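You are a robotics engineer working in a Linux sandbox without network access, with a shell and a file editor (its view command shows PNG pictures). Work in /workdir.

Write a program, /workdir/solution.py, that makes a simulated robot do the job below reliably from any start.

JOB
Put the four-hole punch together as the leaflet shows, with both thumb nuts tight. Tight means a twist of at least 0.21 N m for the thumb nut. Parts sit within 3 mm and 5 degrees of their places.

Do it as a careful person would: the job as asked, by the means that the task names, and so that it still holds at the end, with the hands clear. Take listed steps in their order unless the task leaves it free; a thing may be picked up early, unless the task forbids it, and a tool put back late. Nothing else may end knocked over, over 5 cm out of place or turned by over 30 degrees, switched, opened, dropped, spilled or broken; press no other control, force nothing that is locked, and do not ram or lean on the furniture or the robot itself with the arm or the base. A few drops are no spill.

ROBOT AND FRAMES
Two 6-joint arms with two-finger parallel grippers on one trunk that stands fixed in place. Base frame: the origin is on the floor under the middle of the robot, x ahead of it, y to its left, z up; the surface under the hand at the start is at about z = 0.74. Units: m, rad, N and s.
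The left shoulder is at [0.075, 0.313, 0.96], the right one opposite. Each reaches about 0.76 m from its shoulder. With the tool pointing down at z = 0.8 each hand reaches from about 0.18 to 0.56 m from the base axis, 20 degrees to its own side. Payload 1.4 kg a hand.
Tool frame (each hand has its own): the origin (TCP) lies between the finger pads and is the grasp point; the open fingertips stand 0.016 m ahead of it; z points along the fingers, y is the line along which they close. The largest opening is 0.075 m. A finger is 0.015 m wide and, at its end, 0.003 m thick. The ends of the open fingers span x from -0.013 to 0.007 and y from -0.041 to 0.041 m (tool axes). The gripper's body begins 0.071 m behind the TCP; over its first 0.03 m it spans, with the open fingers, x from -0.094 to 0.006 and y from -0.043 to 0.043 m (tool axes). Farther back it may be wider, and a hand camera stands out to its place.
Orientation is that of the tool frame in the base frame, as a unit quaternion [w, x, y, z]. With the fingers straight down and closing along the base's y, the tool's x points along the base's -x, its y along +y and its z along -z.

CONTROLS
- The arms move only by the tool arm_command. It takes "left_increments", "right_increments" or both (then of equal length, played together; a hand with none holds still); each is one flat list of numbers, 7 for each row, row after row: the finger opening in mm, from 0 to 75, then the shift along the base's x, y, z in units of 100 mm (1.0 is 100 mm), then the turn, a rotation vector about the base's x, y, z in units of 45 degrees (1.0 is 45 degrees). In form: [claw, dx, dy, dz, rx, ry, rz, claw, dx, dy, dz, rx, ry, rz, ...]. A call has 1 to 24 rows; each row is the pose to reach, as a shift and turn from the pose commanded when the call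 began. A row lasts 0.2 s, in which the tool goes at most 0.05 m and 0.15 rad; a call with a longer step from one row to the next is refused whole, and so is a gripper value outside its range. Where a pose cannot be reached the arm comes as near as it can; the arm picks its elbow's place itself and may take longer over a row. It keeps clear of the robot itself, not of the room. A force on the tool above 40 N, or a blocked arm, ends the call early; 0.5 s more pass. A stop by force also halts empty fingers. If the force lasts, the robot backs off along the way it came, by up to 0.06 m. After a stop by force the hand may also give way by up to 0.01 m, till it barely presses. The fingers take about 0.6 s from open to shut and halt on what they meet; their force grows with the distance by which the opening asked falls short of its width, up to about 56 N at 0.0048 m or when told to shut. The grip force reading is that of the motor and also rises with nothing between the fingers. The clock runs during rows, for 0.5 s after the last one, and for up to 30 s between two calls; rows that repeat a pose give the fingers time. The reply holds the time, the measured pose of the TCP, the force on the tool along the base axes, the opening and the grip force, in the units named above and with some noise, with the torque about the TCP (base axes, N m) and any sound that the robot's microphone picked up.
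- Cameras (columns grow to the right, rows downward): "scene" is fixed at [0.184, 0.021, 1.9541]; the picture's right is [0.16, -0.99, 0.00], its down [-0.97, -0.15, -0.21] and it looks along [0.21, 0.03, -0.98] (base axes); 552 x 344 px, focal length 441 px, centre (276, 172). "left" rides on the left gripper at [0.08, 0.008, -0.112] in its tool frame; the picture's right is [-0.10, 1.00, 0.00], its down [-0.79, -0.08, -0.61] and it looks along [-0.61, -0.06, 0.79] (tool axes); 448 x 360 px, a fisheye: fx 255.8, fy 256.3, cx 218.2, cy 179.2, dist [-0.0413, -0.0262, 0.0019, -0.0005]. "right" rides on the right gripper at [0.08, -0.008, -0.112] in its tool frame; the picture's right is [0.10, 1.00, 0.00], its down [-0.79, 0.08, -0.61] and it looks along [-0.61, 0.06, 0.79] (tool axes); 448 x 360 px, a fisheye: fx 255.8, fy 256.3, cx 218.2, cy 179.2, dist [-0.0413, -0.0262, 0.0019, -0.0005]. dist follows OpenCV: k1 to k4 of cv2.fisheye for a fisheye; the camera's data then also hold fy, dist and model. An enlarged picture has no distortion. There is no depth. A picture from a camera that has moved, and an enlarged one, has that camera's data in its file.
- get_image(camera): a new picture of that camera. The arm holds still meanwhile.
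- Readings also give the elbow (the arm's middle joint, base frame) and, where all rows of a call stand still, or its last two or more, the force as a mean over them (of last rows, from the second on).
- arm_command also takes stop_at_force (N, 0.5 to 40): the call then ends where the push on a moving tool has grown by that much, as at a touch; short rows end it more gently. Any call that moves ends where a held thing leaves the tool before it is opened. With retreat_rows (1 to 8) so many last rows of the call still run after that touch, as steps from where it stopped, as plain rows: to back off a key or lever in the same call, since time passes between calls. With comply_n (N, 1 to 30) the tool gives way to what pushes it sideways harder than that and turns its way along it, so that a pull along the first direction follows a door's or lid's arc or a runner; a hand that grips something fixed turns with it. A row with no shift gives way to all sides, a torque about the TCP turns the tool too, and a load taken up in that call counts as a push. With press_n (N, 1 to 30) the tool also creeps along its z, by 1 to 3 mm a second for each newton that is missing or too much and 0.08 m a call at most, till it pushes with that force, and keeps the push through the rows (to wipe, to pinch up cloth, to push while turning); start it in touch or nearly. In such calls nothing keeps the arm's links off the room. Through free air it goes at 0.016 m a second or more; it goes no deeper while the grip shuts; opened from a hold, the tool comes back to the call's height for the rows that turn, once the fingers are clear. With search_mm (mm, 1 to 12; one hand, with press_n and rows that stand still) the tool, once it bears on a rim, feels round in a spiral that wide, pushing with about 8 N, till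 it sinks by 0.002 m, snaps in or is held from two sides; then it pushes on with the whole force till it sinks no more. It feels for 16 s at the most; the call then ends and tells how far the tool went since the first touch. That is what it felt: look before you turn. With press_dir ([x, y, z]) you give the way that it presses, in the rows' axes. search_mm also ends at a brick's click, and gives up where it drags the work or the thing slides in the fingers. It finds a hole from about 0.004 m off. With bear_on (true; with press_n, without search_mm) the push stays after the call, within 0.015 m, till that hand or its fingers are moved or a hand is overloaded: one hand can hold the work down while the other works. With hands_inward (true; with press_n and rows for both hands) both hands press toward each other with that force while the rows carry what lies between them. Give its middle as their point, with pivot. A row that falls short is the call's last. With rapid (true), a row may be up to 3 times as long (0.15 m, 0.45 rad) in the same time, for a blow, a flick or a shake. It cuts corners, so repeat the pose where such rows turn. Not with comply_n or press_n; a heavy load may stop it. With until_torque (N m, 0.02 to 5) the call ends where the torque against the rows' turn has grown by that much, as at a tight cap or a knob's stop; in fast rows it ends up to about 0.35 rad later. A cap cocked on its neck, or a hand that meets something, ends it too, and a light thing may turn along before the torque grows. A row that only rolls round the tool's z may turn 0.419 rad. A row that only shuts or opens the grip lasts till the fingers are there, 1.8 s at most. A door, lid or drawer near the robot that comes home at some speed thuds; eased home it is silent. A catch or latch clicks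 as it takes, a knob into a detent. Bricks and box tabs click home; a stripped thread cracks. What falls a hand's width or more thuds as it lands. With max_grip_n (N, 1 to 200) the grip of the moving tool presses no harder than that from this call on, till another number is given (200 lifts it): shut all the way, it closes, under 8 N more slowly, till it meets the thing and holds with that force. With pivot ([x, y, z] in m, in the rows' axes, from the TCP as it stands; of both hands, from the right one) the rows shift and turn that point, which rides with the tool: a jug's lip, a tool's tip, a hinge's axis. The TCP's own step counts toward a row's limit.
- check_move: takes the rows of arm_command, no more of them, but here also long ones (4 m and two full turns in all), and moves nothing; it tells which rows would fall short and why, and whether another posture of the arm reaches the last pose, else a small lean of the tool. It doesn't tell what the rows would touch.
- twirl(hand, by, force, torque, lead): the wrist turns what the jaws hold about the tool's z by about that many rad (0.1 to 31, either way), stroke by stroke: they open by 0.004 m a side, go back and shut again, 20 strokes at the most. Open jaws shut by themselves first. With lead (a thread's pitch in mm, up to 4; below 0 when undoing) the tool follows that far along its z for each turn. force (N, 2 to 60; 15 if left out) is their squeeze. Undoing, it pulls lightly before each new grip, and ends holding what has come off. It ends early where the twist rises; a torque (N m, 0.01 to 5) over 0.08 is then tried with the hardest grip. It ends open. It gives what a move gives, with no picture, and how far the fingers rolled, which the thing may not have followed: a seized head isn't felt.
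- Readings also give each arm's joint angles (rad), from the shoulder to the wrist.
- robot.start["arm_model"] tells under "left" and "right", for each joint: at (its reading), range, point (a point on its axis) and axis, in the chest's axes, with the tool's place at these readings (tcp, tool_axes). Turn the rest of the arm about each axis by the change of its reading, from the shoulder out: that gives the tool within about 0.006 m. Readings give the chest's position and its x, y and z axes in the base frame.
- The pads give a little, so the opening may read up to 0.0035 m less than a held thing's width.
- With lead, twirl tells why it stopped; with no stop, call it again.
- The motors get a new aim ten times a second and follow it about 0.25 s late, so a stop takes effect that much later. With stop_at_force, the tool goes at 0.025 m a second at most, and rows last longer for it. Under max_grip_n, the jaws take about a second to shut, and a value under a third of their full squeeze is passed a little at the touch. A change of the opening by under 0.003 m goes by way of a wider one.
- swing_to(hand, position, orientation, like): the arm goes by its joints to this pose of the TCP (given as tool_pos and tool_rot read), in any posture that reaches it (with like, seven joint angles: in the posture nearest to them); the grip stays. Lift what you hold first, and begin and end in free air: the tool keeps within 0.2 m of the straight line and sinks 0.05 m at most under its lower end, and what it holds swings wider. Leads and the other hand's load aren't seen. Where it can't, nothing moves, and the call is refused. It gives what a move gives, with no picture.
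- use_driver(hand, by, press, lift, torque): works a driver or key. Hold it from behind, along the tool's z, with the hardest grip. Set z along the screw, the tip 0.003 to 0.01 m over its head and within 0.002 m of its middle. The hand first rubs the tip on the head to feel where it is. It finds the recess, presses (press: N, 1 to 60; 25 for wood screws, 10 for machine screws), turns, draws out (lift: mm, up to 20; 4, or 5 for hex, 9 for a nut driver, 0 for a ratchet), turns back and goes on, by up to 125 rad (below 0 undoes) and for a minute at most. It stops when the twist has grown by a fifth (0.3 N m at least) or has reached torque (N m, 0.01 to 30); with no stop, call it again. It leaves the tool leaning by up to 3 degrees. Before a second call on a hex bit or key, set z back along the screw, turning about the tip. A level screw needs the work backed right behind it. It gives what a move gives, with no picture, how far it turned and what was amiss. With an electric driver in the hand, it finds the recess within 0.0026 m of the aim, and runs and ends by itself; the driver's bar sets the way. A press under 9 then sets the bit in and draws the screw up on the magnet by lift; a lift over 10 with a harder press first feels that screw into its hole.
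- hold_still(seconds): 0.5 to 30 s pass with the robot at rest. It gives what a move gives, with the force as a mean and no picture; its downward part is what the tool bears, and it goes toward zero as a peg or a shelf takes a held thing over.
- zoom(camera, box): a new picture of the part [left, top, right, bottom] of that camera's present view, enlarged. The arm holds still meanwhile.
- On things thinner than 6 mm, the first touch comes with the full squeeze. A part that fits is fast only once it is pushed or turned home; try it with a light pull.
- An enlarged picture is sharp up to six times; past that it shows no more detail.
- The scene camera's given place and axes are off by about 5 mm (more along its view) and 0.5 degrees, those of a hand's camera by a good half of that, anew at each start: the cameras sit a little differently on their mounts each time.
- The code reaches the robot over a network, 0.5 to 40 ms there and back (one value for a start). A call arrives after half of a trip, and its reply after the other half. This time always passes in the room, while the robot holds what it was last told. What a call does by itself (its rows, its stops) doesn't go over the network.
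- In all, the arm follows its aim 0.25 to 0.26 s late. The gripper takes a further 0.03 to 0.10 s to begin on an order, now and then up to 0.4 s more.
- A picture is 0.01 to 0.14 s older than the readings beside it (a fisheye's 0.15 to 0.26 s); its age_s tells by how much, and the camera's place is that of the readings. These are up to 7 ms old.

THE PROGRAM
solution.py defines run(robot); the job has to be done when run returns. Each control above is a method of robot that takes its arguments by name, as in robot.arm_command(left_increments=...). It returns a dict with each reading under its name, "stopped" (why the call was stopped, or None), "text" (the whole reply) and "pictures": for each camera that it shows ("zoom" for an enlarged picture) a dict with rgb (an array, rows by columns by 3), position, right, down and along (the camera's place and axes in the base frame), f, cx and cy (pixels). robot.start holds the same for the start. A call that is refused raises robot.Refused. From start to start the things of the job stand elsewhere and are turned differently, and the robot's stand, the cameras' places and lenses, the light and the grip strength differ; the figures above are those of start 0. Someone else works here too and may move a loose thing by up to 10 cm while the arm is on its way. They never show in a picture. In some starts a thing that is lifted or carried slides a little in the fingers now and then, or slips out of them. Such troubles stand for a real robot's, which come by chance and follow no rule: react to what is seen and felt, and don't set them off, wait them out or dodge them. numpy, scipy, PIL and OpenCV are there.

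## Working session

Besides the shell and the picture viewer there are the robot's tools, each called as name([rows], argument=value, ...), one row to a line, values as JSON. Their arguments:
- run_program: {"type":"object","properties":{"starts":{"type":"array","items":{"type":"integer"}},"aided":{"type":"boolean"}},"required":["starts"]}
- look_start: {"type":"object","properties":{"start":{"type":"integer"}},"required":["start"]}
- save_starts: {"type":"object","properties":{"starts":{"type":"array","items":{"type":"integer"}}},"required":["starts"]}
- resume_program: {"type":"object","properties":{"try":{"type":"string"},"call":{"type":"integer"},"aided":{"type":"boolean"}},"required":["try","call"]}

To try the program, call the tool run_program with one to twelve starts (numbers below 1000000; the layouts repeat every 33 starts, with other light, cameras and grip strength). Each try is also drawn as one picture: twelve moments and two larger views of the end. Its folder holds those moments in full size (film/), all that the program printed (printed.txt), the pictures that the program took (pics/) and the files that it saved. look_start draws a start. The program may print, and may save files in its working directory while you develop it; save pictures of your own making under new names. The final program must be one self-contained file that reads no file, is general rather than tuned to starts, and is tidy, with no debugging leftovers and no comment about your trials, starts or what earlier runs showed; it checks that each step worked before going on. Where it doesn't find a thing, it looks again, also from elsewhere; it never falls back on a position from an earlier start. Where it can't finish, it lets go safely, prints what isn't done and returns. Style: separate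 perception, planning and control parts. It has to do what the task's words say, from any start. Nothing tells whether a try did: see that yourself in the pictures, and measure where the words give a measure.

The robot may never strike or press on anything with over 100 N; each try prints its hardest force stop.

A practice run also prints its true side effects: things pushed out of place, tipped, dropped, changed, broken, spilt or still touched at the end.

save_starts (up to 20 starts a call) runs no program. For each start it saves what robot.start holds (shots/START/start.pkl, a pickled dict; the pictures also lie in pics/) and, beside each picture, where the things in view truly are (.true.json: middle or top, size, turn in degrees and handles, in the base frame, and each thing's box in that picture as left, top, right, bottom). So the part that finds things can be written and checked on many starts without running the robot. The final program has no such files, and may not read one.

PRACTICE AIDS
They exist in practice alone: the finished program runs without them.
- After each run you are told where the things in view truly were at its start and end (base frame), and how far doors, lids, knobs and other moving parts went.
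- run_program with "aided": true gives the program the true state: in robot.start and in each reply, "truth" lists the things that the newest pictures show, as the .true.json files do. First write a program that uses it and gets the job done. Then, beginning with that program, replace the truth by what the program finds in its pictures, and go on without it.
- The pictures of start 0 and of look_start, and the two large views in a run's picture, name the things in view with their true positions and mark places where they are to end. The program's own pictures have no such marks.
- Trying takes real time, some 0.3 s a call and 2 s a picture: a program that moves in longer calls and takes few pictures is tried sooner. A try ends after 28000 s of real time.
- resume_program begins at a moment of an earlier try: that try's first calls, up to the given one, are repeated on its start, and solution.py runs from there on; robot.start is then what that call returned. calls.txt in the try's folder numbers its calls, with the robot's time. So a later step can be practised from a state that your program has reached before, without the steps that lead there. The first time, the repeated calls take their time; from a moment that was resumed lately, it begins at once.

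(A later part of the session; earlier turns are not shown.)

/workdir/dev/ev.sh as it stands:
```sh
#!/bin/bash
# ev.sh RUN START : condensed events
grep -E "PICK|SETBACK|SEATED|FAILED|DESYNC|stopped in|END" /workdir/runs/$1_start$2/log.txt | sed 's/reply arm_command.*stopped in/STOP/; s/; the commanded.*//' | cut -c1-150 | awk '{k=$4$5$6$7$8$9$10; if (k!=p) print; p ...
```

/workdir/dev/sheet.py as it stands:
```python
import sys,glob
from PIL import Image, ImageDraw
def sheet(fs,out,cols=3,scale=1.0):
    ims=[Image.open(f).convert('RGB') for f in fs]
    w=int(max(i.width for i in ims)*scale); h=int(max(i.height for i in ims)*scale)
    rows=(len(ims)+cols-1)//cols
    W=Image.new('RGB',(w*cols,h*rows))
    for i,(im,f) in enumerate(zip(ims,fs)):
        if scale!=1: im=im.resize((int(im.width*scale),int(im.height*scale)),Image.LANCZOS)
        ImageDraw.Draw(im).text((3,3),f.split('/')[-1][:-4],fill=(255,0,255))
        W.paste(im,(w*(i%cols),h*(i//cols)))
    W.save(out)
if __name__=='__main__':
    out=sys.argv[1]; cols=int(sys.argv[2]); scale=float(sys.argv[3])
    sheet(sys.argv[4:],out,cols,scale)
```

View /tmp/w/s.png

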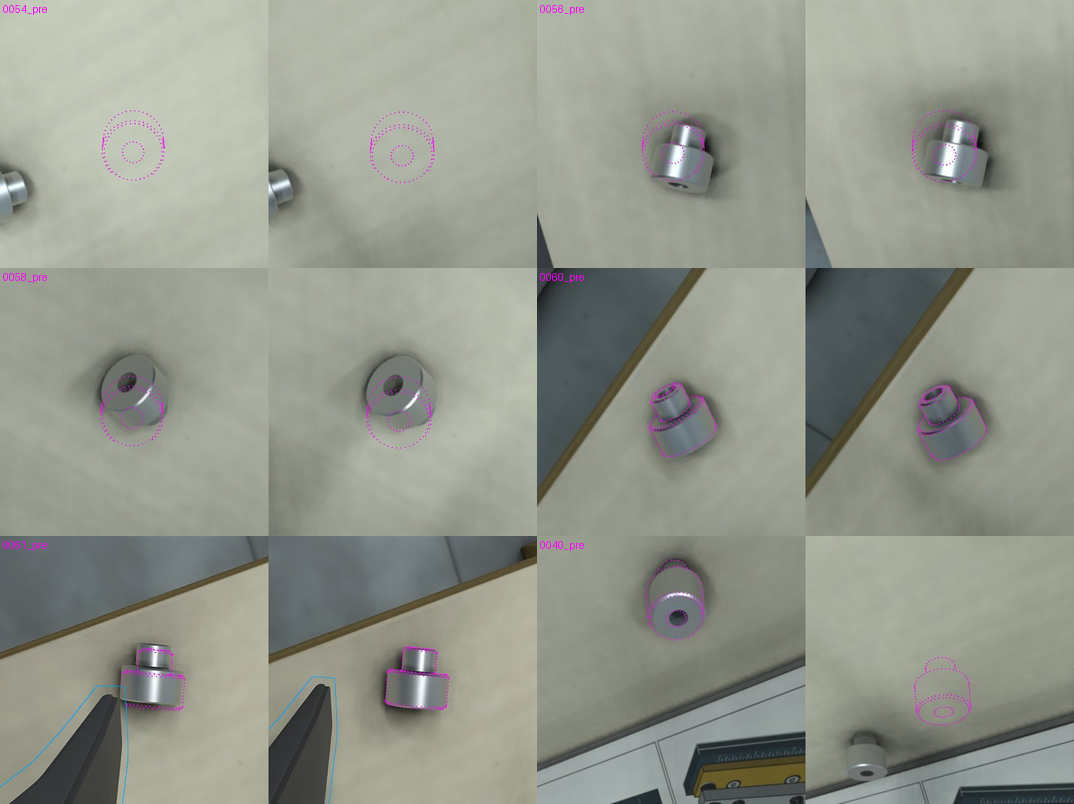

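```bash
cd /workdir && cat src/e_vclose.py src/h_scene.py
```

```text
from e_scene import *  #DBG


# =============================================================================
# Perception: close looks
# =============================================================================

def with_new_axis(thing, fitted):
    """The pose of a small part moved onto a fitted one, without spinning it about its axis."""
    axis, fitted = thing.place[:3, 2], Thing(thing.kind, fitted)
    flipped = thing.kind.reversible and axis @ fitted.place[:3, 2] < 0
    rotation = rotation_onto(axis, (-1 if flipped else 1) * fitted.place[:3, 2])
    return shift(fitted.bulk) @ pose(rotation) @ shift(-thing.bulk) @ thing.place


def close_guesses(views, thing, others):
    """Guesses at a loose small part in close views: as it was thought to lie, and then in all ways."""
    inspection = Inspection(views, others, [thing.corners[:, 2].min() - MM])
    guess = inspection.with_axis(thing.kind, thing.place[:3, 2], thing.bulk)
    if guess:
        yield inspection.polish(guess, 0.15 if abs(thing.place[2, 2]) < 0.99 else 0.01)
    guesses = inspection.ranked(thing.bulk, [thing.kind], True)
    if guesses and guesses[0].plausible and np.linalg.norm(guesses[0].thing.bulk - thing.bulk) > 5 * MM:
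        guesses = inspection.ranked(guesses[0].thing.bulk, [thing.kind], True)
    yield from guesses


def spring_near(view, spring, others):
    """Fit a spring by its wire near a pose; one that nearly lies or stands is taken to do so."""
    axis, steps = spring.place[:3, 2], np.arange(-14, 15) * 0.5 * MM
    flat = unit(axis * [1, 1, 0]) if abs(axis[2]) < 0.2 else np.sign(axis[2]) * UP if abs(axis[2]) > 0.995 else axis
    place = shift(spring.bulk) @ pose(rotation_onto(axis, flat)) @ shift(-spring.bulk) @ spring.place
    lean = 0.05 if flat is axis else 0.01
    return locate_coil([view], place, [lean, lean, 0.1, 0.001, 0.001, 0.0003], grid(steps, steps, [0]), others)


def part_near(view, part, others):
    """Fit a small part in a view, near a pose."""
    if part.kind is SPRING:
        return spring_near(view, part, others)
    lean = 0.01 if abs(part.place[2, 2]) > 0.995 else 0.05
    return locate([view], part.shape, part.place, [lean, lean, 0.01, 0.003, 0.003, 0.001], 3 * MM, others)


def small_part_closely(views, thing, others):
    """The pose of a loose small part, as the last of some close views shows it; None if it isn't there."""
    for some in (views, views[-1:]):
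        fits, spring = [], thing.kind is SPRING
        for guess in close_guesses(some, thing, others):
            if spring or guess.plausible:
                fit = part_near(views[-1], guess.thing, others)
                fits.append((fit.share + (0 if spring else 0.1 * guess.evidence / CLEAR_EVIDENCE[thing.kind]), fit))
                log('  close', len(some), 't%.0f %.0f c%.2f e%.2f fit %.2f' % (np.degrees(guess.thing.tilt), guess.evidence, guess.colour, guess.edges, fit.share))  #DBG
                if fit.share > (0.8 if spring else 0.72) and (spring or guess.clear):
                    break
        _, fit = max(fits + [(0, part_near(views[-1], thing, others))] * spring, key=lambda pair: pair[0], default=(0, None))
        if fit and fit.share > 0.54:
            return with_new_axis(thing, fit.place)
    return None


def without_false_slide(thing, place, eye):
    """Put right a pose that was fitted along a bar: without holes to go by, it seems to have slid away a little."""
    away = place[:3, 0] * np.sign(place[:3, 0] @ (place[:3, 3] - eye))
    slide = (place - thing.place)[:3, 3] @ away
    return shift(-slide * away) @ place if thing.kind is HANDLE and 0 < slide < 12 * MM else place


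def by_its_holes(views, bar, fit, spread, others=()):
    """Better a poor fit of a bar with holes by trying it anywhere along its length."""
    if fit.share > 0.8 or bar.kind.small or not len(bar.shape.rims):
        return fit
    starts = bar.place @ shift(np.outer(np.arange(-10, 11) * 6 * MM, [1, 0, 0]))
    other = max((locate(views, bar.shape, start, spread, 5 * MM, others, level=False) for start in starts),
                key=lambda some: some.share)
    log(' holes %.2f -> %.2f' % (fit.share, other.share), twist_between(bar.place, other.place) * 1e3)  #DBG
    return other if other.share > max(0.7, fit.share + 0.1) else fit


def bar_closely(views, thing, others):
    """The pose of a loose bar, followed from view to view; None if it isn't there."""
    place, lean = thing.place, 0.01 if thing.tilt < 0.02 else 0.04
    for view, reach in zip(views, (10 * MM, 3 * MM)):
        spread = [lean, lean, 0.03, reach, reach, 0.003]
        fit = locate([view], thing.shape, place, spread, reach, others, 3 * reach)
        fit = by_its_holes([view], Thing(thing.kind, fit.place), fit, spread, others)
        log(' bar %.2f %.0f' % (fit.share, fit.length * 1e3), twist_between(place, fit.place) * 1e3)  #DBG
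        if fit.share < 0.55:
            return None
        place = fit.place
    return without_false_slide(thing, place, views[-1].eye)


def spring_in_hand(views, held):
    """Fit a held spring; its turns mislead as to its distance, so it is only moved across the line of sight."""
    ray = unit(held.bulk - views[0].eye)
    nearer = np.r_[np.cross(held.bulk - held.place[:3, 3], ray), ray] / (0.2 * MM)
    shifts = 0.5 * MM * grid(np.arange(-10, 11), np.arange(-2, 3)) @ [unit(np.cross([0, 1, 0], ray)), [0, 1, 0]]
    best = None
    for swing in (0, 0.15, -0.15, 0.3, -0.3, 0.45, -0.45):
        prior = np.diag(1 / np.square([0.005, 0.05 if swing else 0.006, 0.005, 0.003, 0.001, 0.003]))
        place = shift(held.bulk) @ pose(about(1, swing)) @ shift(-held.bulk) @ held.place
        fit = locate_coil(views, place, prior + np.outer(nearer, nearer), shifts)
        best = fit if best is None or fit.share > best.share + 0.08 else best
        if best.share > 0.75:
            break
    return best


def reds_in(picture):
    """A picture that shows only what is red, so that no other long edge is taken for the handle bar's."""
    reds = np.uint8(60 + np.clip(np.asarray(picture["rgb"]) @ [1, -1.2, 0], 0, 195))
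    return dict(picture, rgb=np.dstack([reds] * 3))


def pose_in_hand(shot, held):
    """Fit a held part, expected at a pose in the tool frame; it may have slid and swung between the pads."""
    hand = Gripper.finger_pieces(shot.opening + 2 * MM) + Gripper.BODY.pieces[:1]
    pictures = map(reds_in, shot.pictures) if held.kind is HANDLE else shot.pictures
    views = [View(picture, shot.model.mount, hand=hand) for picture in pictures]
    if held.kind is SPRING:
        fit = spring_in_hand(views, held); show('held', views, [Thing(held.kind, fit.place)], '%.2f' % fit.share); return fit  #DBG
        return spring_in_hand(views, held)
    fit = locate(views, held.shape, held.place, [0.01, 0.05, 0.02, 0.003, 0.001, 0.003], 4 * MM, level=False)
    if fit.share < 0.75:
        slides = np.arange(-6, 7) * 2 * MM
        swings = np.arange(-6, 7) * (0.09 if held.kind.small else 0.025)
        twists = grid([0], swings, [0], slides, [0], slides)
        centred = shift(held.bulk) @ pose(turn(twists[:, :3]), twists[:, 3:]) @ shift(-held.bulk) @ held.place
        scores = edge_scores(views, held.shape, held.place, twist_between(held.place, centred), 2 * MM)
        scores *= 1 - 0.1 * np.square(twists / np.abs(twists).max(0).clip(MM)).sum(1)
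        fits = [refine(views, held.shape, place, [0.01, 0.15, 0.02, 0.004, 0.001, 0.004], 2 * MM)
                for place in centred[np.argsort(-scores)[:8]]]
        best = max(fits, key=lambda other: other.share)
        log(' in hand wide %.2f -> %.2f' % (fit.share, best.share), twist_between(held.place, best.place) * 1e3)  #DBG
        fit = best if best.share > fit.share + 0.1 else fit
        fit = by_its_holes(views, held, fit, [0.01, 0.1, 0.02, 0.004, 0.001, 0.004])
    show('held', views, [Thing(held.kind, fit.place)], '%.2f' % fit.share)  #DBG
    return replace(fit, place=without_false_slide(held, fit.place, views[0].eye))


def main_axis(thing):
    """The two ends of a bar, or of a small part's axis."""
    half = [0, 0, thing.shape.height / 2] if thing.kind.small else [STUDS[1] * MM, 0, 0]
    return carry(thing.place, thing.shape.middle + np.outer([-1, 1], half))


def locate_punch(views, shape, place, reach, hiding=()):
    """Fit the punch near a pose.

    Many of its edges also fit where it lies farther along its length or the line of sight, so such poses are tried too.
    """
    spread = [0.005, 0.005, 1.5 * reach, reach, reach, 0.003]
    fit = slid_along(views, shape, locate(views, shape, place, spread, reach, hiding), spread, 30 * MM, hiding)
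    for _ in range(3):
        starts = shift(np.outer(np.arange(-2, 3) * 4 * MM, views[0].camera[:3, 2])) @ fit.place
        other = max((refine(views, shape, start, spread, 2 * MM, hiding) for start in starts), key=lambda some: some.share)
        if other.share < fit.share + 0.02:
            break
        log(' ray %.2f -> %.2f' % (fit.share, other.share), twist_between(fit.place, other.place) * 1e3)  #DBG
        fit = other
    return fit


def locate_with(views, punch, part, reach):
    """Fit the punch behind a part.

    A view may show little of it but its long edges, so a seated part helps to place it; a bar only if it sits right.
    """
    if part.seated:
        whole = locate_punch(views, as_one([punch, part]).shape, punch.place, reach)
        if part.kind.small:
            return whole
        bar = Thing(part.kind, whole.place @ inverse(punch.place) @ part.place)
        fit = refine(views, punch.shape, whole.place, [0.005] * 3 + [0.002] * 3, 2 * MM, [bar])
        log(' whole %.2f %.2f' % (whole.share, fit.share))  #DBG
        if whole.share > 0.7 and fit.share > 0.62:
            return fit
    return locate_punch(views, punch.shape, punch.place, reach, [part])


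def colour_match(views, part):
    """How well the colours where the thick piece of a small part would be agree with it, from -1 to 1."""
    seen = np.concatenate([view.materials[view.silhouette(part.pieces[-1:]) & ~view.masked] for view in views])
    return LOOKS[part.kind][-1][seen].sum() / max(1, len(seen))


def sits_like(part, seated):
    """Whether a part lies as it does on its seat, as nearly as pictures can tell."""
    misses = main_axis(part) - main_axis(seated)
    lean = angle_between(part.place[:3, 2], seated.place[:3, 2])
    high, aside = (4 * MM, 5 * MM) if part.kind in (BED, GUIDE) else (2.7 * MM, 3 * MM)
    return np.abs(misses[:, 2]).max() < high and np.linalg.norm(misses.mean(0)[:2]) < aside and lean < 0.12


def on_or_off_seat(views, seated, others, heights):
    """Fit a part that should lie on its seat, but may lean, or stand beside it or at one of some heights over it."""
    shape, seat = seated.shape, seated.place
    spread = [0.1, 0.1, 0.02] + [0.004] * 3
    if seated.kind is SPRING:
        steps = np.arange(-4, 5) * 0.5 * MM
        fit = locate_coil(views, seat, [0.03, 0.03, 0.1] + [0.002] * 3, grid(steps, steps, [0]), others)
        if fit.share > 0.62 and sits_like(Thing(SPRING, fit.place), seated):
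            return fit
    fit = refine(views, shape, seat, spread, 2 * MM, others)
    if fit.share > 0.72 and sits_like(Thing(seated.kind, fit.place), seated):
        return fit
    if seated.kind.small:
        leans = [np.zeros(3)] + [tilt * about(2, yaw)[:, 0] for tilt in (0.2, 0.45) for yaw in np.arange(8) * np.pi / 4]
        shifts = grid([0], [0], [0], *[np.arange(-5, 6) * 2 * MM] * 2, heights)
        trials = [(seat @ pose(turn(lean)), shifts) for lean in leans]
    else:
        first, second, across = grid(heights, heights, np.arange(-3, 4) * 2 * MM).T
        twists = np.outer((first - second) / np.ptp(STUDS) / MM, np.eye(6)[1])
        twists[:, 4], twists[:, 5] = across, (first + second) / 2
        trials = [(seat @ pose(about(0, roll)), twists) for roll in (0, -0.15, 0.15)]
    starts = []
    for place, twists in trials:
        scores = edge_scores(views, shape, place, twists, 2 * MM, others)
        starts += [(scores[index], twisted(place, twists[index])) for index in np.argsort(-scores)[:2]]
    starts.sort(key=lambda start: -start[0])

    def merit(some):
        return some.share + (0.3 * colour_match(views, Thing(seated.kind, some.place)) if seated.kind.small else 0)

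    other = max((refine(views, shape, place, spread, 2 * MM, others) for _, place in starts[:8]), key=merit)
    log(' seat wide %.2f -> %.2f' % (fit.share, other.share), twist_between(seat, fit.place) * 1e3, twist_between(seat, other.place) * 1e3)  #DBG
    return other if merit(other) > merit(fit) + 0.06 else fit
from g_arm import *  #DBG


# =============================================================================
# The job: what lies where
# =============================================================================

class Unfinished(Exception):
    """The job can't be carried on."""


class Scene:
    """Keeps track of the things on the table by looking at them with the hands' cameras."""

    # Bearing, radius, height, yaw and pitch of the poses from which an arm surveys its half of the table.
    VIEWPOINTS = ((0.9, 0.24, 0.9, -1.2, 0.2), (0.7, 0.24, 0.94, -0.6, 0.1), (0.5, 0.4, 0.94, -1.2, -0.1),
                  (0.5, 0.48, 0.9, -1.2, 0.3), (0.3, 0.52, 0.94, -0.6, 0.5), (0.3, 0.48, 0.94, 1.2, 0.5),
                  (0.3, 0.36, 0.94, 0.9, 0.1), (-0.2, 0.36, 0.9, 1.2, 0.2), (-0.2, 0.52, 0.94, 0.3, 0.5),
                  (-0.2, 0.44, 0.94, -1.2, 0.1), (-0.5, 0.48, 0.94, -0.9, 0.4), (-0.8, 0.32, 0.98, 0.9, -0.1))
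    TILES = ((30, 30, 230, 230), (206, 30, 406, 230))
    MOST_SEARCHES = 4

    def __init__(self, arms):
        self.arms = arms
        self.things = [Thing(TRUNK, on_table(0, 0, 0))]
        self.bare = None
        self.vacated = []
        self.remarks = []
        self.rounds = dict.fromkeys(arms, 0)
        self.searches_in_vain = 0

    def all(self, *kinds):
        return [thing for thing in self.things if thing.kind in kinds]

    def besides(self, *things):
        return [thing for thing in self.things if thing not in things]

    @property
    def time(self):
        return max(arm.reply["time"] for arm in self.arms)

    @property
    def base(self):
        return self.all(BASE)[0]

    @property
    def punch(self):
        return [self.base] + [thing for thing in self.things if thing.seated]

    def doubts(self, thing):
        """How often a part has been missed at a thing's place."""
        return sum(np.linalg.norm((point - thing.middle)[:2]) < 12 * MM for point in self.vacated)

    def bed_down(self, thing):
        """A part that is seen a little too low would leave the fingertips no room, so raise it onto its floor."""
        sunk = TABLE - thing.corners[:, 2].min()
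        if thing.kind.small and abs(thing.place[2, 2]) < 0.5:
            sunk = Relief(self.besides(thing)).depths(thing.place[None], thing.shape.skin)[0, 0]
        thing.place = raised(thing.place, sunk if 0 < sunk < 7 * MM else 0.0)

    def chances(self):
        """How likely a part is at each place on the table within reach: less by the base, and where one was missed."""
        chart = Chart(2 * MM)
        reach, base = np.zeros((2,) + chart.shape, np.float32)
        for arm in self.arms:
            cv2.circle(reach, chart.pixels(arm.kinematics.shoulder).astype(int).tolist(), int(0.76 / chart.cell), 1, -1)
        paint_hull(base, chart.pixels(self.base.bounds), 1)
        chances = reach * cv2.dilate(np.uint8(self.bare), chart.disc(10 * MM))
        chances *= 1 - 0.5 * cv2.dilate(base, chart.disc(14 * MM))
        for point in self.vacated:
            chances *= 1 - 0.55 * cv2.circle(0 * chances, chart.pixels(point).astype(int).tolist(), 7, 1, -1)
        return chances * (chances > 0.04)

    def first_shots(self, arm):
        """Survey an arm's half of the table, and find its camera's mount and its wrist's offsets."""
        shots, mounted = [], False
        for viewpoint in self.VIEWPOINTS:
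            arm.swing(arm.pose_at(*viewpoint))
            if not mounted:
                arm.set_grip(55 * MM)
                arm.pause()
                mounted = fit_mount(arm.look(arm.tool[:3, 3], 90 * MM))
                arm.set_grip(OPEN)
            arm.pause()
            shots.append(arm.shoot(self.TILES))
        arm.swing(arm.rest)
        arm.model.table = table_colour(views_of(shots))
        align_wrist(arm.model, shots)
        return shots

    def survey(self):
        """Find everything, and the arms' errors with it."""
        for arm in self.arms:
            arm.swing(arm.rest)
        shots = [shot for arm in self.arms for shot in self.first_shots(arm)]
        models = [arm.model for arm in self.arms]
        self.things += find_coloured_bars(models, shots, self.things)
        if not self.all(BASE):
            raise Unfinished("the base isn't seen")
        self.bare = bare_table(shots)
        self.things += filter(None, [find_leaflet(shots, self.things)])
        self.things += filter(None, [find_bar(shots, GUIDE, self.things, self.bare, heights=[0])])
        calibrate(models, sight(shots, self.all(*BARS), 6 * MM))
        self.things += find_racks(shots, self.things)
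        self.things += find_small_parts(shots, self.things, self.missing(), self.chances())
        for t in self.things: log('thing', t.kind.name, t.middle * 1e3, 'yaw %.0f tilt %.0f' % (np.degrees(yaw_of(t.place)), np.degrees(t.tilt)))  #DBG
        for a in self.arms: log('errors', a.model.errors * 1e3)  #DBG

    def clear_for(self, model):
        """Take the other arm out of the way of the one with this model, and return the latter."""
        arm, other = self.arms if self.arms[0].model is model else self.arms[::-1]
        other.park(Relief(self.things))
        return arm

    def look_round(self, arm):
        """Survey an arm's half of the table again, each time from somewhat other poses."""
        shots, relief = [], Relief(self.things)
        self.rounds[arm] += 1
        change = np.outer([np.sin(2.2 * (self.rounds[arm] - 1)), 0], [0.12, 0, 0, 0.5, 0])
        self.clear_for(arm.model)
        arm.travel(arm.pose_at(*self.VIEWPOINTS[0]), relief, grip=OPEN)
        for viewpoint in self.VIEWPOINTS:
            tools = np.array([arm.pose_at(*varied) for varied in viewpoint + change])
            fine = (strain(arm.model, tools) < 4) & (relief.room(arm.model, tools, OPEN) >= 10 * MM)
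            arm.swing(tools[0 if fine[0] else 1])
            arm.pause()
            shots.append(arm.shoot(self.TILES))
        return shots

    def missing(self):
        """How many of each kind of part are not accounted for."""
        counts = {kind: kind.count - len(self.all(kind)) for kind in BARS + SMALL_PARTS}
        return {kind: count for kind, count in counts.items() if count}

    def arms_nearest(self, thing):
        return sorted(self.arms, key=lambda arm: -arm.outward * thing.middle[1])

    def search(self, kind, gone):
        """Forget the parts that have gone, and look for all that are missing until those of a kind turn up."""
        gone, shots = [thing for thing in gone if thing in self.things], []
        self.vacated += [thing.middle for thing in gone]
        kinds = {kind} | {thing.kind for thing in gone}
        if self.searches_in_vain >= self.MOST_SEARCHES:
            raise Unfinished(f"a {kind.name} isn't found")
        self.searches_in_vain += 1
        for arm in self.arms_nearest((gone or [self.base])[0]):
            shots += self.look_round(arm)
            self.things = self.besides(*gone)
            known = list(self.things)
            keep('search', shots, things=[(t.kind.name, t.place, t.seated) for t in self.things]); DBG['n'] += 1; before = list(self.things)  #DBG
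            for bar in BARS:
                if bar in self.missing():
                    hints = [thing.place for thing in gone if thing.kind is bar]
                    self.things += filter(None, [find_bar(shots, bar, self.things, self.bare, hints=hints)])
            lenient = self.searches_in_vain > 1 and len(shots) > len(self.VIEWPOINTS)
            self.things += find_small_parts(shots, self.things, self.missing(), self.chances(), lenient)
            if lenient and kind.small and kind in self.missing():
                self.reconsider(shots, kind)
            for t in self.besides(*before): log('found', t.kind.name, t.middle * 1e3, 'tilt %.0f' % np.degrees(t.tilt), truth_near(t))  #DBG
            if self.besides(*known):
                self.searches_in_vain = 0
            if not kinds & set(self.missing()):
                return

    def reconsider(self, shots, kind):
        """Look for a small part among the loose dark or steely ones, which may be mistaken for each other."""
        doubted = [thing for thing in self.all(DIE, COLLAR, PIN) if thing.kind is not kind and not thing.seated]
        for part in find_small_parts(shots, self.besides(*doubted), {kind: 1}, self.chances()):
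            mistaken = [thing for thing in doubted if np.linalg.norm(thing.bulk - part.bulk) < 15 * MM]
            self.things = self.besides(*mistaken) + [part]

    def move_punch(self, place):
        motion = on_table(*place[:2, 3], yaw_of(place)) @ inverse(self.base.place)
        for thing in self.punch:
            thing.place = motion @ thing.place

    def find_punch(self):
        """Look where the punch stands now."""
        punch, shots = self.punch, []
        for arm in self.arms_nearest(self.base):
            shots += self.look_round(arm)
            keep('punch', shots, things=[(t.kind.name, t.place, t.seated) for t in self.things]); DBG['n'] += 1  #DBG
            place = find_punch(shots, punch, self.besides(*punch), self.bare)
            if place is not None:
                self.move_punch(place)
                return
```

```bash
cd /workdir && dev/ev.sh 044 149 | tail -12; T=$(grep "PICK handle" runs/044_start149/log.txt | head -1 | awk '{print $1}'); awk -v T=$T '$1>=T' runs/044_start149/log.txt | grep -v blob | cut -c1-150 | head -70
```

```text
 1083   42  647 PICK pin right [ 312.9 -437.2  766.6] tilt 0 cost 0.9 pitch 0 elbow 1.80 final
 1124   43  673 PICK pin right [ 348.9 -379.7  769.3] tilt 0 cost 1.1 pitch 0 elbow 1.75 final
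 1167   45  698 PICK pin right [ 474.5 -327.7  769.4] tilt 0 cost 2.1 pitch 15 elbow 1.49 final
 1223   46  726 PICK pin right [ 545.1 -406.8  767.5] tilt 0 cost 4.5 pitch 30 elbow 1.40 final
 1267   48  751 PICK handle bar right [ 494.1 -245.4  750. ] tilt 0 cost 1.7 pitch 8 elbow 1.21 final
 1272   48  755 SETBACK the handle bar lies differently
 1276   48  758 PICK handle bar right [ 483.3 -246.1  758.8] tilt 1 cost 5.2 pitch 7 elbow 1.34 final
 1506   51  870 SETBACK the handle bar doesn't go into its seat
 1585   57  948 PICK handle bar right [ 390. -180.  750.] tilt 0 cost 7.6 pitch 8 elbow 1.65 final
 1819   60 1060 SETBACK the handle bar doesn't go into its seat
 1891   65 1136 PICK handle bar left [ 390. -210.  750.] tilt 0 cost 8.3 pitch 38 elbow 0.62 final
 2138   69 1254 END peak 222
 1267   48  751  ref 0.70 1281 [  2.  -16.7  -7.4  -0.9   0.1   1.2]
 1267   48  751  done pin 149 2 0.80 [-25.8 -10.6   0.    0.3  -1.5   0.1] True no truth
 1267   48  751 SEATED pin
 1267   48  751 PICK handle bar right [ 494.1 -245.4  750. ] tilt 0 cost 1.7 pitch 8 elbow 1.21 final
 1272   48  755  bar 0.78 568 [ 0.2  3.   7.9 -5.7 -0.4  5.1]
 1272   48  755  bar 0.95 530 [  0.4  11.  -12.2  -5.2  -0.4   3.7]
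 1272   48  755  delta [  0.6  13.9  -4.3 -10.9  -0.8   8.8] no truth
 1272   48  755 SETBACK the handle bar lies differently
 1276   48  758 PICK handle bar right [ 483.3 -246.1  758.8] tilt 1 cost 5.2 pitch 7 elbow 1.34 final
 1280   48  762  bar 0.94 610 [ 0.5  0.1  2.2 -5.7  0.8  7. ]
 1280   48  762  bar 0.97 576 [-0.1 -9.3 -2.5 -1.1 -0.5 -4.7]
 1280   48  762  delta [ 0.4 -9.2 -0.4 -6.8  0.3  2.3] no truth
 1287   48  765  closed 0.0312 58.2 miss [ 6.   2.   1.8 -1.3  0.5  0.9]
 1288   48  767  held [-13.6  -0.   10.6] [  1.5   9.7 -15.8   3.7   0.2  11.9] 1.00 no truth
 1296   48  769 balance [ 6.1 -2.5 -6.2  1.1  0.1 -2.9] weight [2.  3.5 7.7]
 1296   48  770  ref 0.78 3636 [ 2.1 -6.2 -8.4  0.8  3.   1.7]
 1299   48  772  held [-10.    0.2  22.5] [ 0.3 -2.4 -0.7 -0.   0.2 -0.2] 1.00 no truth
 1302   48  775  held [-10.    0.2  22.5] [ 0.3 -1.4 -0.6  0.   0.2 -0.2] 1.00 no truth
 1302   48  775   gap [6.7 5.8] [-10.9  -3.1  -2.7   2.4  -6.9   6.2] [0.3, 1.3, 3.2]
 1303   48  776   sound [ 0.7 -0.2] ray [  3.   60.  -79.9] slide [-0. -0.]
 1308   48  777   settled [-6.1  2.9  2.1 -0.6  0.5 13.7]
 1309   48  779  held [-10.    0.2  22.5] [ 0.3  3.2  0.8  0.   0.2 -0.1] 1.00 no truth
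 1309   48  779   gap [4.8 5.3] [-4.8  1.6  3.7 -0.7  1.7  5. ] [1.1, 0.3, 4.5]
 1321   49  783  held [-10.    0.2  22.5] [-0.9  9.3  5.8  0.   0.2 -0. ] 1.00 no truth
 1321   49  783   gap [6.5 4.7] [-6.1 -5.8  3.1  3.3  1.9  5.6] [1.2, 0.8, 3.4]
 1323   49  785  held [-10.    0.2  22.5] [-0.9  8.6  5.6  0.   0.2  0.2] 1.00 no truth
 1328   49  786   settled [-6.4  2.9  2.1  3.6  0.8 13.1]
 1329   49  788  held [-10.    0.2  22.5] [-0.9 10.2  6.   0.   0.2  0. ] 1.00 no truth
 1329   49  788   gap [6.3 4.5] [-5.9 -5.5  1.8  5.2 -0.5  5.4] [2.0, 2.2, 3.7]
 1341   49  792  held [-10.    0.2  22.5] [-0.9  6.5  7.  -0.   0.2 -0.1] 1.00 no truth
 1341   49  792   gap [5.8 5.4] [-5.2 -1.4  4.9  6.7  2.3  5.6] [2.2, 0.6, 3.5]
 1343   49  794  held [-10.    0.2  22.5] [-0.9  5.5  7.   0.   0.2  0.1] 1.00 no truth
 1348   49  795   settled [-4.7  4.4  3.8 -4.9  1.3 14.5]
 1349   49  797  held [-10.    0.2  22.5] [-0.9  6.4  7.4 -0.   0.2 -0.1] 1.00 no truth
 1349   49  797   gap [5.9 5. ] [-5.6 -2.8  1.9 -5.3  0.5  5.5] [1.9, 3.0, 3.4]
 1361   49  801  held [-10.    0.2  22.5] [-0.9 12.4  8.1  0.   0.2  0. ] 1.00 no truth
 1361   49  801   gap [7.3 4.1] [-15.4 -10.2  -0.4   2.2  -1.5   5.7] [-0.8, -1.6, 2.0]
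 1368   49  803 balance [-4.9  0.5  7.1 -8.3  5.8  1.6] weight [  1.4  -0.8 481.8]
 1368   49  804  ref 0.80 3713 [-0.1 -3.   2.6 -0.5  0.6  0.3]
 1370   49  806  held [-10.    0.2  22.5] [-0.9 12.4  8.2  0.   0.2  0. ] 1.00 no truth
 1373   49  809  held [-10.    0.2  22.5] [-0.8 13.2  8.6  0.   0.2 -0. ] 1.00 no truth
 1373   49  809   gap [6.5 3.5] [-9.  -9.6 -2.9  1.9 -8.   5. ] [-0.9, 0.1, 2.2]
 1375   49  810   sound [ 0.5 -2.5] ray [  3.1  60.6 -79.5] slide [-0. -0.]
 1379   49  811   settled [ 0.1 -1.3 -2.4  6.3 -0.7 11.2]
 1381   49  813  held [-10.    0.2  22.5] [-0.8 19.7  9.1 -0.   0.2 -0. ] 1.00 no truth
 1381   49  813   gap [7.9 4.3] [ -3.8 -11.2  -2.9   7.9  -1.3   6.1] [2.8, 2.7, 5.0]
 1393   49  817  held [-10.    0.2  22.5] [-0.8 19.5  9.5 -0.   0.2 -0. ] 1.00 no truth
 1393   49  817   gap [8.3 4.2] [ -7.7 -12.9  -1.9   5.   -3.7   6.3] [0.4, 0.5, 4.2]
 1395   49  819  held [-10.    0.2  22.5] [-0.7 18.8  9.5 -0.   0.2 -0. ] 1.00 no truth
 1399   49  820   settled [-0.7 -5.7  3.1 -7.7 -0.2 12.4]
 1401   49  822  held [-10.    0.2  22.5] [-0.8 20.5  9.7 -0.   0.2 -0.1] 1.00 no truth
 1401   49  822   gap [6.9 5.1] [-0.6 -5.7  0.3 -9.5  0.2  6. ] [1.5, 1.2, 4.2]
 1413   49  826  held [-10.    0.2  22.5] [-0.7 29.4 12.3 -0.   0.1 -0. ] 1.00 no truth
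 1413   49  826   gap [4.1 9.2] [ -4.5  16.3 -14.1  -4.2  -0.5   6.6] [-1.3, -2.3, 1.2]
 1414   50  828  held [-10.3   0.3  22.5] [ 0.  -0.6 -0.   0.  -0.   0.1] 1.00 no truth
 1419   50  829   settled [-3.1 -2.  -0.5  1.  -0.3 10.6]
 1420   50  831  held [-10.3   0.3  22.5] [ 0.  17.   0.8  0.9 -0.  -0.2] 1.00 no truth
 1420   50  831   gap [7.1 5.4] [-5.7 -5.1 -2.3  0.7 -0.9  6.2] [1.4, 0.9, 4.2]
 1432   50  835  held [-10.3   0.3  22.5] [ 0.1 21.2  1.4 -0.   0.  -0.1] 1.00 no truth
 1432   50  835   gap [7.9 4.4] [ -5.9 -10.8   0.3   2.1   1.9   6.2] [2.2, 0.8, 4.6]
 1439   50  837 balance [ 2.6  1.8 -1.9 -0.3 -2.9 -2.6] weight [1.1 2.1 1.8]
 1439   50  838  ref 0.76 3651 [-5.2  4.   2.5 -0.2 -2.   1.5]
 1442   50  840  held [-10.3   0.3  22.5] [ 0.1 21.9  1.2  0.   0.   0.1] 1.00 no truth
 1445   50  843  held [-10.3   0.3  22.5] [ 0.1 22.6  1.5  0.  -0.   0.1] 1.00 no truth
 1445   50  843   gap [7.4 2.8] [ -6.8 -14.7   0.8   4.9  -8.9   5.1] [1.3, 1.1, 3.0]
 1446   50  844   sound [ 1.4 -3.2] ray [  2.5  63.1 -77.6] slide [-0. -0.]
 1451   50  845   settled [-4.8 -5.7 -2.  13.1 -0.9 12.5]
 1452   50  847  held [-10.3   0.3  22.5] [ 0.1 22.6  1.4  0.  -0.   0. ] 1.00 no truth
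 1452   50  847   gap [5.9 4.6] [-3.4 -4.2 -1.9 12.7 -0.6  5.2] [2.5, 2.9, 6.2]
 1464   50  851  held [-10.3   0.3  22.5] [ 0.1 20.6  1.3  1.  -0.  -0. ] 1.00 no truth
```

```bash
cd /workdir && ls runs/044_start149/dbg | grep -E "^0(15[0-9]|16[0-2])" | tr '\n' ' '; ls runs/044_start149/dbg | grep -E "_pre.jpg" | tail -4 | tr '\n' ' '; awk '$1>=1585' runs/044_start149/log.txt | grep -E "PICK| bar |delta|closed|SETB|ref|gap|sound" | cut -c1-140 | awk 'NR<22 || /PICK| bar |delta|closed/ {print} {a[NR]=$0} END{for(i=NR-12;i<=NR;i++) print a[i]}'; grep -A6 "PICK handle" runs/044_start149/log.txt | grep held; cat runs/044_start149/printed.txt | tail -8; grep -n "HANDLE" src/*.py | cut -c1-200
```

```text
0150_pre.jpg 0151_pre.jpg 0152_held.jpg 0153_ref.jpg 0154_held.jpg 0155_held.jpg 0156_held.jpg 0157_held.jpg 0158_held.jpg 0159_held.jpg 0160_held.jpg 0161_held.jpg 0162_held.jpg 0150_pre.jpg 0151_pre.jpg 0201_pre.jpg 0251_pre.jpg  1585   57  948 PICK handle bar right [ 390. -180.  750.] tilt 0 cost 7.6 pitch 8 elbow 1.65 final
 1591   57  952  bar 0.74 556 [ 0.3  2.1 -1.6 -1.6  0.1  3.4]
 1591   57  952  bar 0.91 533 [-0.2  4.3  0.5  0.   0.2 -2.3]
 1591   57  952  delta [ 0.   6.5 -1.1 -1.6  0.3  1.1] no truth
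 1598   57  955  closed 0.0318 57.8 miss [ 8.3  0.6  0.3 -0.9  1.3  1.1]
 1608   57  960  ref 0.76 3470 [ 6.5 -0.9 -3.7  0.9  3.6  2.9]
 1613   57  965   gap [5.5 4.9] [-11.5  -1.8  -3.2  -0.1  -7.3   5.2] [1.6, 1.8, 2.0]
 1614   57  966   sound [-0.5 -1.1] ray [ -0.4  51.9 -85.5] slide [ 0. -0.]
 1620   57  969   gap [4.7 6.4] [-9.6  5.5 -2.9 -3.  -0.1  5.5] [1.1, 1.3, 2.4]
 1632   58  973   gap [4.3 6. ] [-6.4  5.6 -5.5 -4.7 -1.1  5.2] [0.8, 2.5, 2.4]
 1640   58  978   gap [4.1 6.3] [-11.1   7.   -4.2   0.9  -0.9   5.2] [1.4, 3.0, 3.0]
 1652   58  982   gap [5.2 4.7] [-8.2 -1.7 -7.3  3.4  2.5  4.9] [1.4, 2.2, 3.6]
 1660   58  987   gap [4.3 6.1] [-9.4  5.5 -2.9 -5.9 -0.9  5.2] [1.4, 2.3, 1.9]
 1672   58  991   gap [3.9 6.1] [-7.9  7.1 -4.  -8.1 -0.5  5. ] [2.3, 2.2, 0.3]
 1679   58  994  ref 0.78 3507 [-0.6  0.5  1.6 -0.6  1.3 -0. ]
 1684   58  999   gap [4.7 5.9] [-8.1  3.8 -1.6 -0.6 -7.   5.3] [-1.2, -0.6, -0.5]
 1686   58 1000   sound [-1.3 -0.1] ray [ -0.5  52.  -85.4] slide [ 0. -0.]
 1692   58 1003   gap [5.1 5.1] [-3.4  0.2  0.2  6.5 -1.1  5.1] [0.1, 1.3, 1.6]
 1704   58 1007   gap [6.2 4.4] [-8.5 -5.7  1.1  6.2 -4.3  5.3] [0.2, 2.1, 4.5]
 1712   58 1012   gap [4.4 5.3] [ -5.7   2.8   0.2 -10.1  -0.8   4.8] [-1.3, -0.2, 1.2]
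 1725   59 1016   gap [4.9 5.9] [-2.3  2.9 -4.  -8.7 -3.9  5.4] [-0.8, -0.4, 2.2]
 1819   60 1060 SETBACK the handle bar doesn't go into its seat
 1891   65 1136 PICK handle bar left [ 390. -210.  750.] tilt 0 cost 8.3 pitch 38 elbow 0.62 final
 1897   65 1140  bar 0.95 486 [ 1.4  7.5  1.2  0.2 -5.6  4.3]
 1897   65 1140  bar 0.96 492 [ 1.5  4.9  0.1  0.5  0.2 -0.5]
 1897   65 1140  delta [ 2.9 12.4  1.3 -1.2 -4.8  3.7] no truth
 1905   65 1143  closed 0.0316 58.6 miss [ 3.9  2.5 -0.8  0.   0.1 -0.2]
 2133   69 1253  done handle bar 288 2 0.90 [ 7.4  2.5  4.2 -0.9  0.5  0.7] True no truth
 2054   68 1213   gap [6.5 6.9] [ 1.6 -1.2  0.8 19.  -0.4  6.7] [0.2, 0.6, 4.8]
 2060   68 1216  ref 0.71 5102 [-2.7  3.2  1.8 -0.7 -1.2  0.5]
 2066   68 1221   gap [6.4 7.4] [ 3.2 -3.3  5.1  1.4  8.4  6.9] [0.8, -0.6, 4.3]
 2068   68 1222   sound [0.4 1.4] ray [-21.5 -90.7 -36.2] slide [0. 0.]
 2073   68 1225   gap [4.8 6.6] [ 6.7 -5.6  8.7 11.7  1.7  5.7] [0.1, -0.2, 3.3]
 2086   68 1229   gap [4.7 8. ] [ 12.4 -10.1   6.1  10.    4.1   6.4] [-0.4, -0.1, 4.5]
 2093   68 1234   gap [5.3 6.2] [  7.   -2.9   9.6 -13.6   2.1   5.8] [-0.6, 0.1, 3.3]
 2105   68 1238   gap [5.6 6.9] [ 10.5  -4.2   3.3 -10.    5.7   6.2] [-0.6, 1.1, 1.7]
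 2113   68 1243   gap [-0.5  7.4] [ -1.  -25.1  -2.3   1.4   0.6   3.5] [-0.3, 0.5, -0.7]
 2125   69 1247   gap [-0.1  0.5] [ 0.5 -2.   1.3 -2.8 -0.2  0.2] [0.6, -0.3, 0.3]
 2130   69 1251  ref 1.00 539 [11.  -6.7 -2.3  0.  -3.1 -0.9]
 2133   69 1253  ref 0.83 3272 [ -7.1 -21.7  -1.6   0.4   4.2  -0.2]
 2133   69 1253  done handle bar 288 2 0.90 [ 7.4  2.5  4.2 -0.9  0.5  0.7] True no truth
 1288   48  767  held [-13.6  -0.   10.6] [  1.5   9.7 -15.8   3.7   0.2  11.9] 1.00 no truth
 1600   57  957  held [15.7  0.   6.6] [ 0.1  9.6 -2.6  0.3  0.1  2. ] 1.00 no truth
 1908   65 1145  held [-10.4   0.   20. ] [ 0.4 -5.  -3.9 -0.6 -0.3 -0.8] 0.66 no truth
At 1578 s: a pin is seen on its seat.
At 1819 s: the handle bar doesn't go into its seat.
At 1876 s: a pin is seen on its seat.
At 1881 s: a pin is seen on its seat.
At 1886 s: a pin is seen on its seat.
At 1891 s: a pin is seen on its seat.
At 2133 s: a handle bar is seen on its seat.
The punch is put together, and both thumb nuts are tight.
src/b_shapes.py:185:HANDLE = Kind("handle bar", Shape([(-138, 138, -15.5, 15.5, 0, 20)]), (RED, WOOD), 1, 31 * MM, 3 * MM, True,
src/b_shapes.py:198:BARS = (BASE, BED, GUIDE, HANDLE)
src/e_scene.py:212:    for kind in (BASE, BED, HANDLE):
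src/e_vclose.py:66:    return shift(-slide * away) @ place if thing.kind is HANDLE and 0 < slide < 12 * MM else place
src/e_vclose.py:119:    pictures = map(reds_in, shot.pictures) if held.kind is HANDLE else shot.pictures
src/i_handling.py:34:         Step(HANDLE, (0,), 85 * MM, 6 * MM, (0, 7, 6)))
src/i_handling.py:294:    HANDLE_TRIES = tuple((farther * MM, 4 * MM, 3.0, 1.5) for farther in (-1.5, 2.5, -5.5, 6.5, -9.5, 0, 11, -14, -3))
src/i_handling.py:467:        for attempt, way in enumerate(self.HANDLE_TRIES if self.kind is HANDLE else self.TRIES):
src/y_job.py:13:    RESTS_ON = {BED: DIE, GUIDE: COLLAR, PIN: SPRING, HANDLE: PIN}
```

```bash
cd /workdir && D=runs/044_start149/dbg; python3 dev/sheet.py /tmp/w/s.png 2 0.8 $D/0150_pre.jpg $D/0151_pre.jpg $D/0201_pre.jpg $D/0251_pre.jpg; python3 dev/sheet.py /tmp/w/s2.png 3 1.0 $D/0152_held.jpg $D/0153_ref.jpg $D/0156_held.jpg $D/0202_held.jpg $D/0203_ref.jpg $D/0206_held.jpg $D/0252_held.jpg $D/0253_ref.jpg $D/0256_held.jpg
```

```text
(no output)
```

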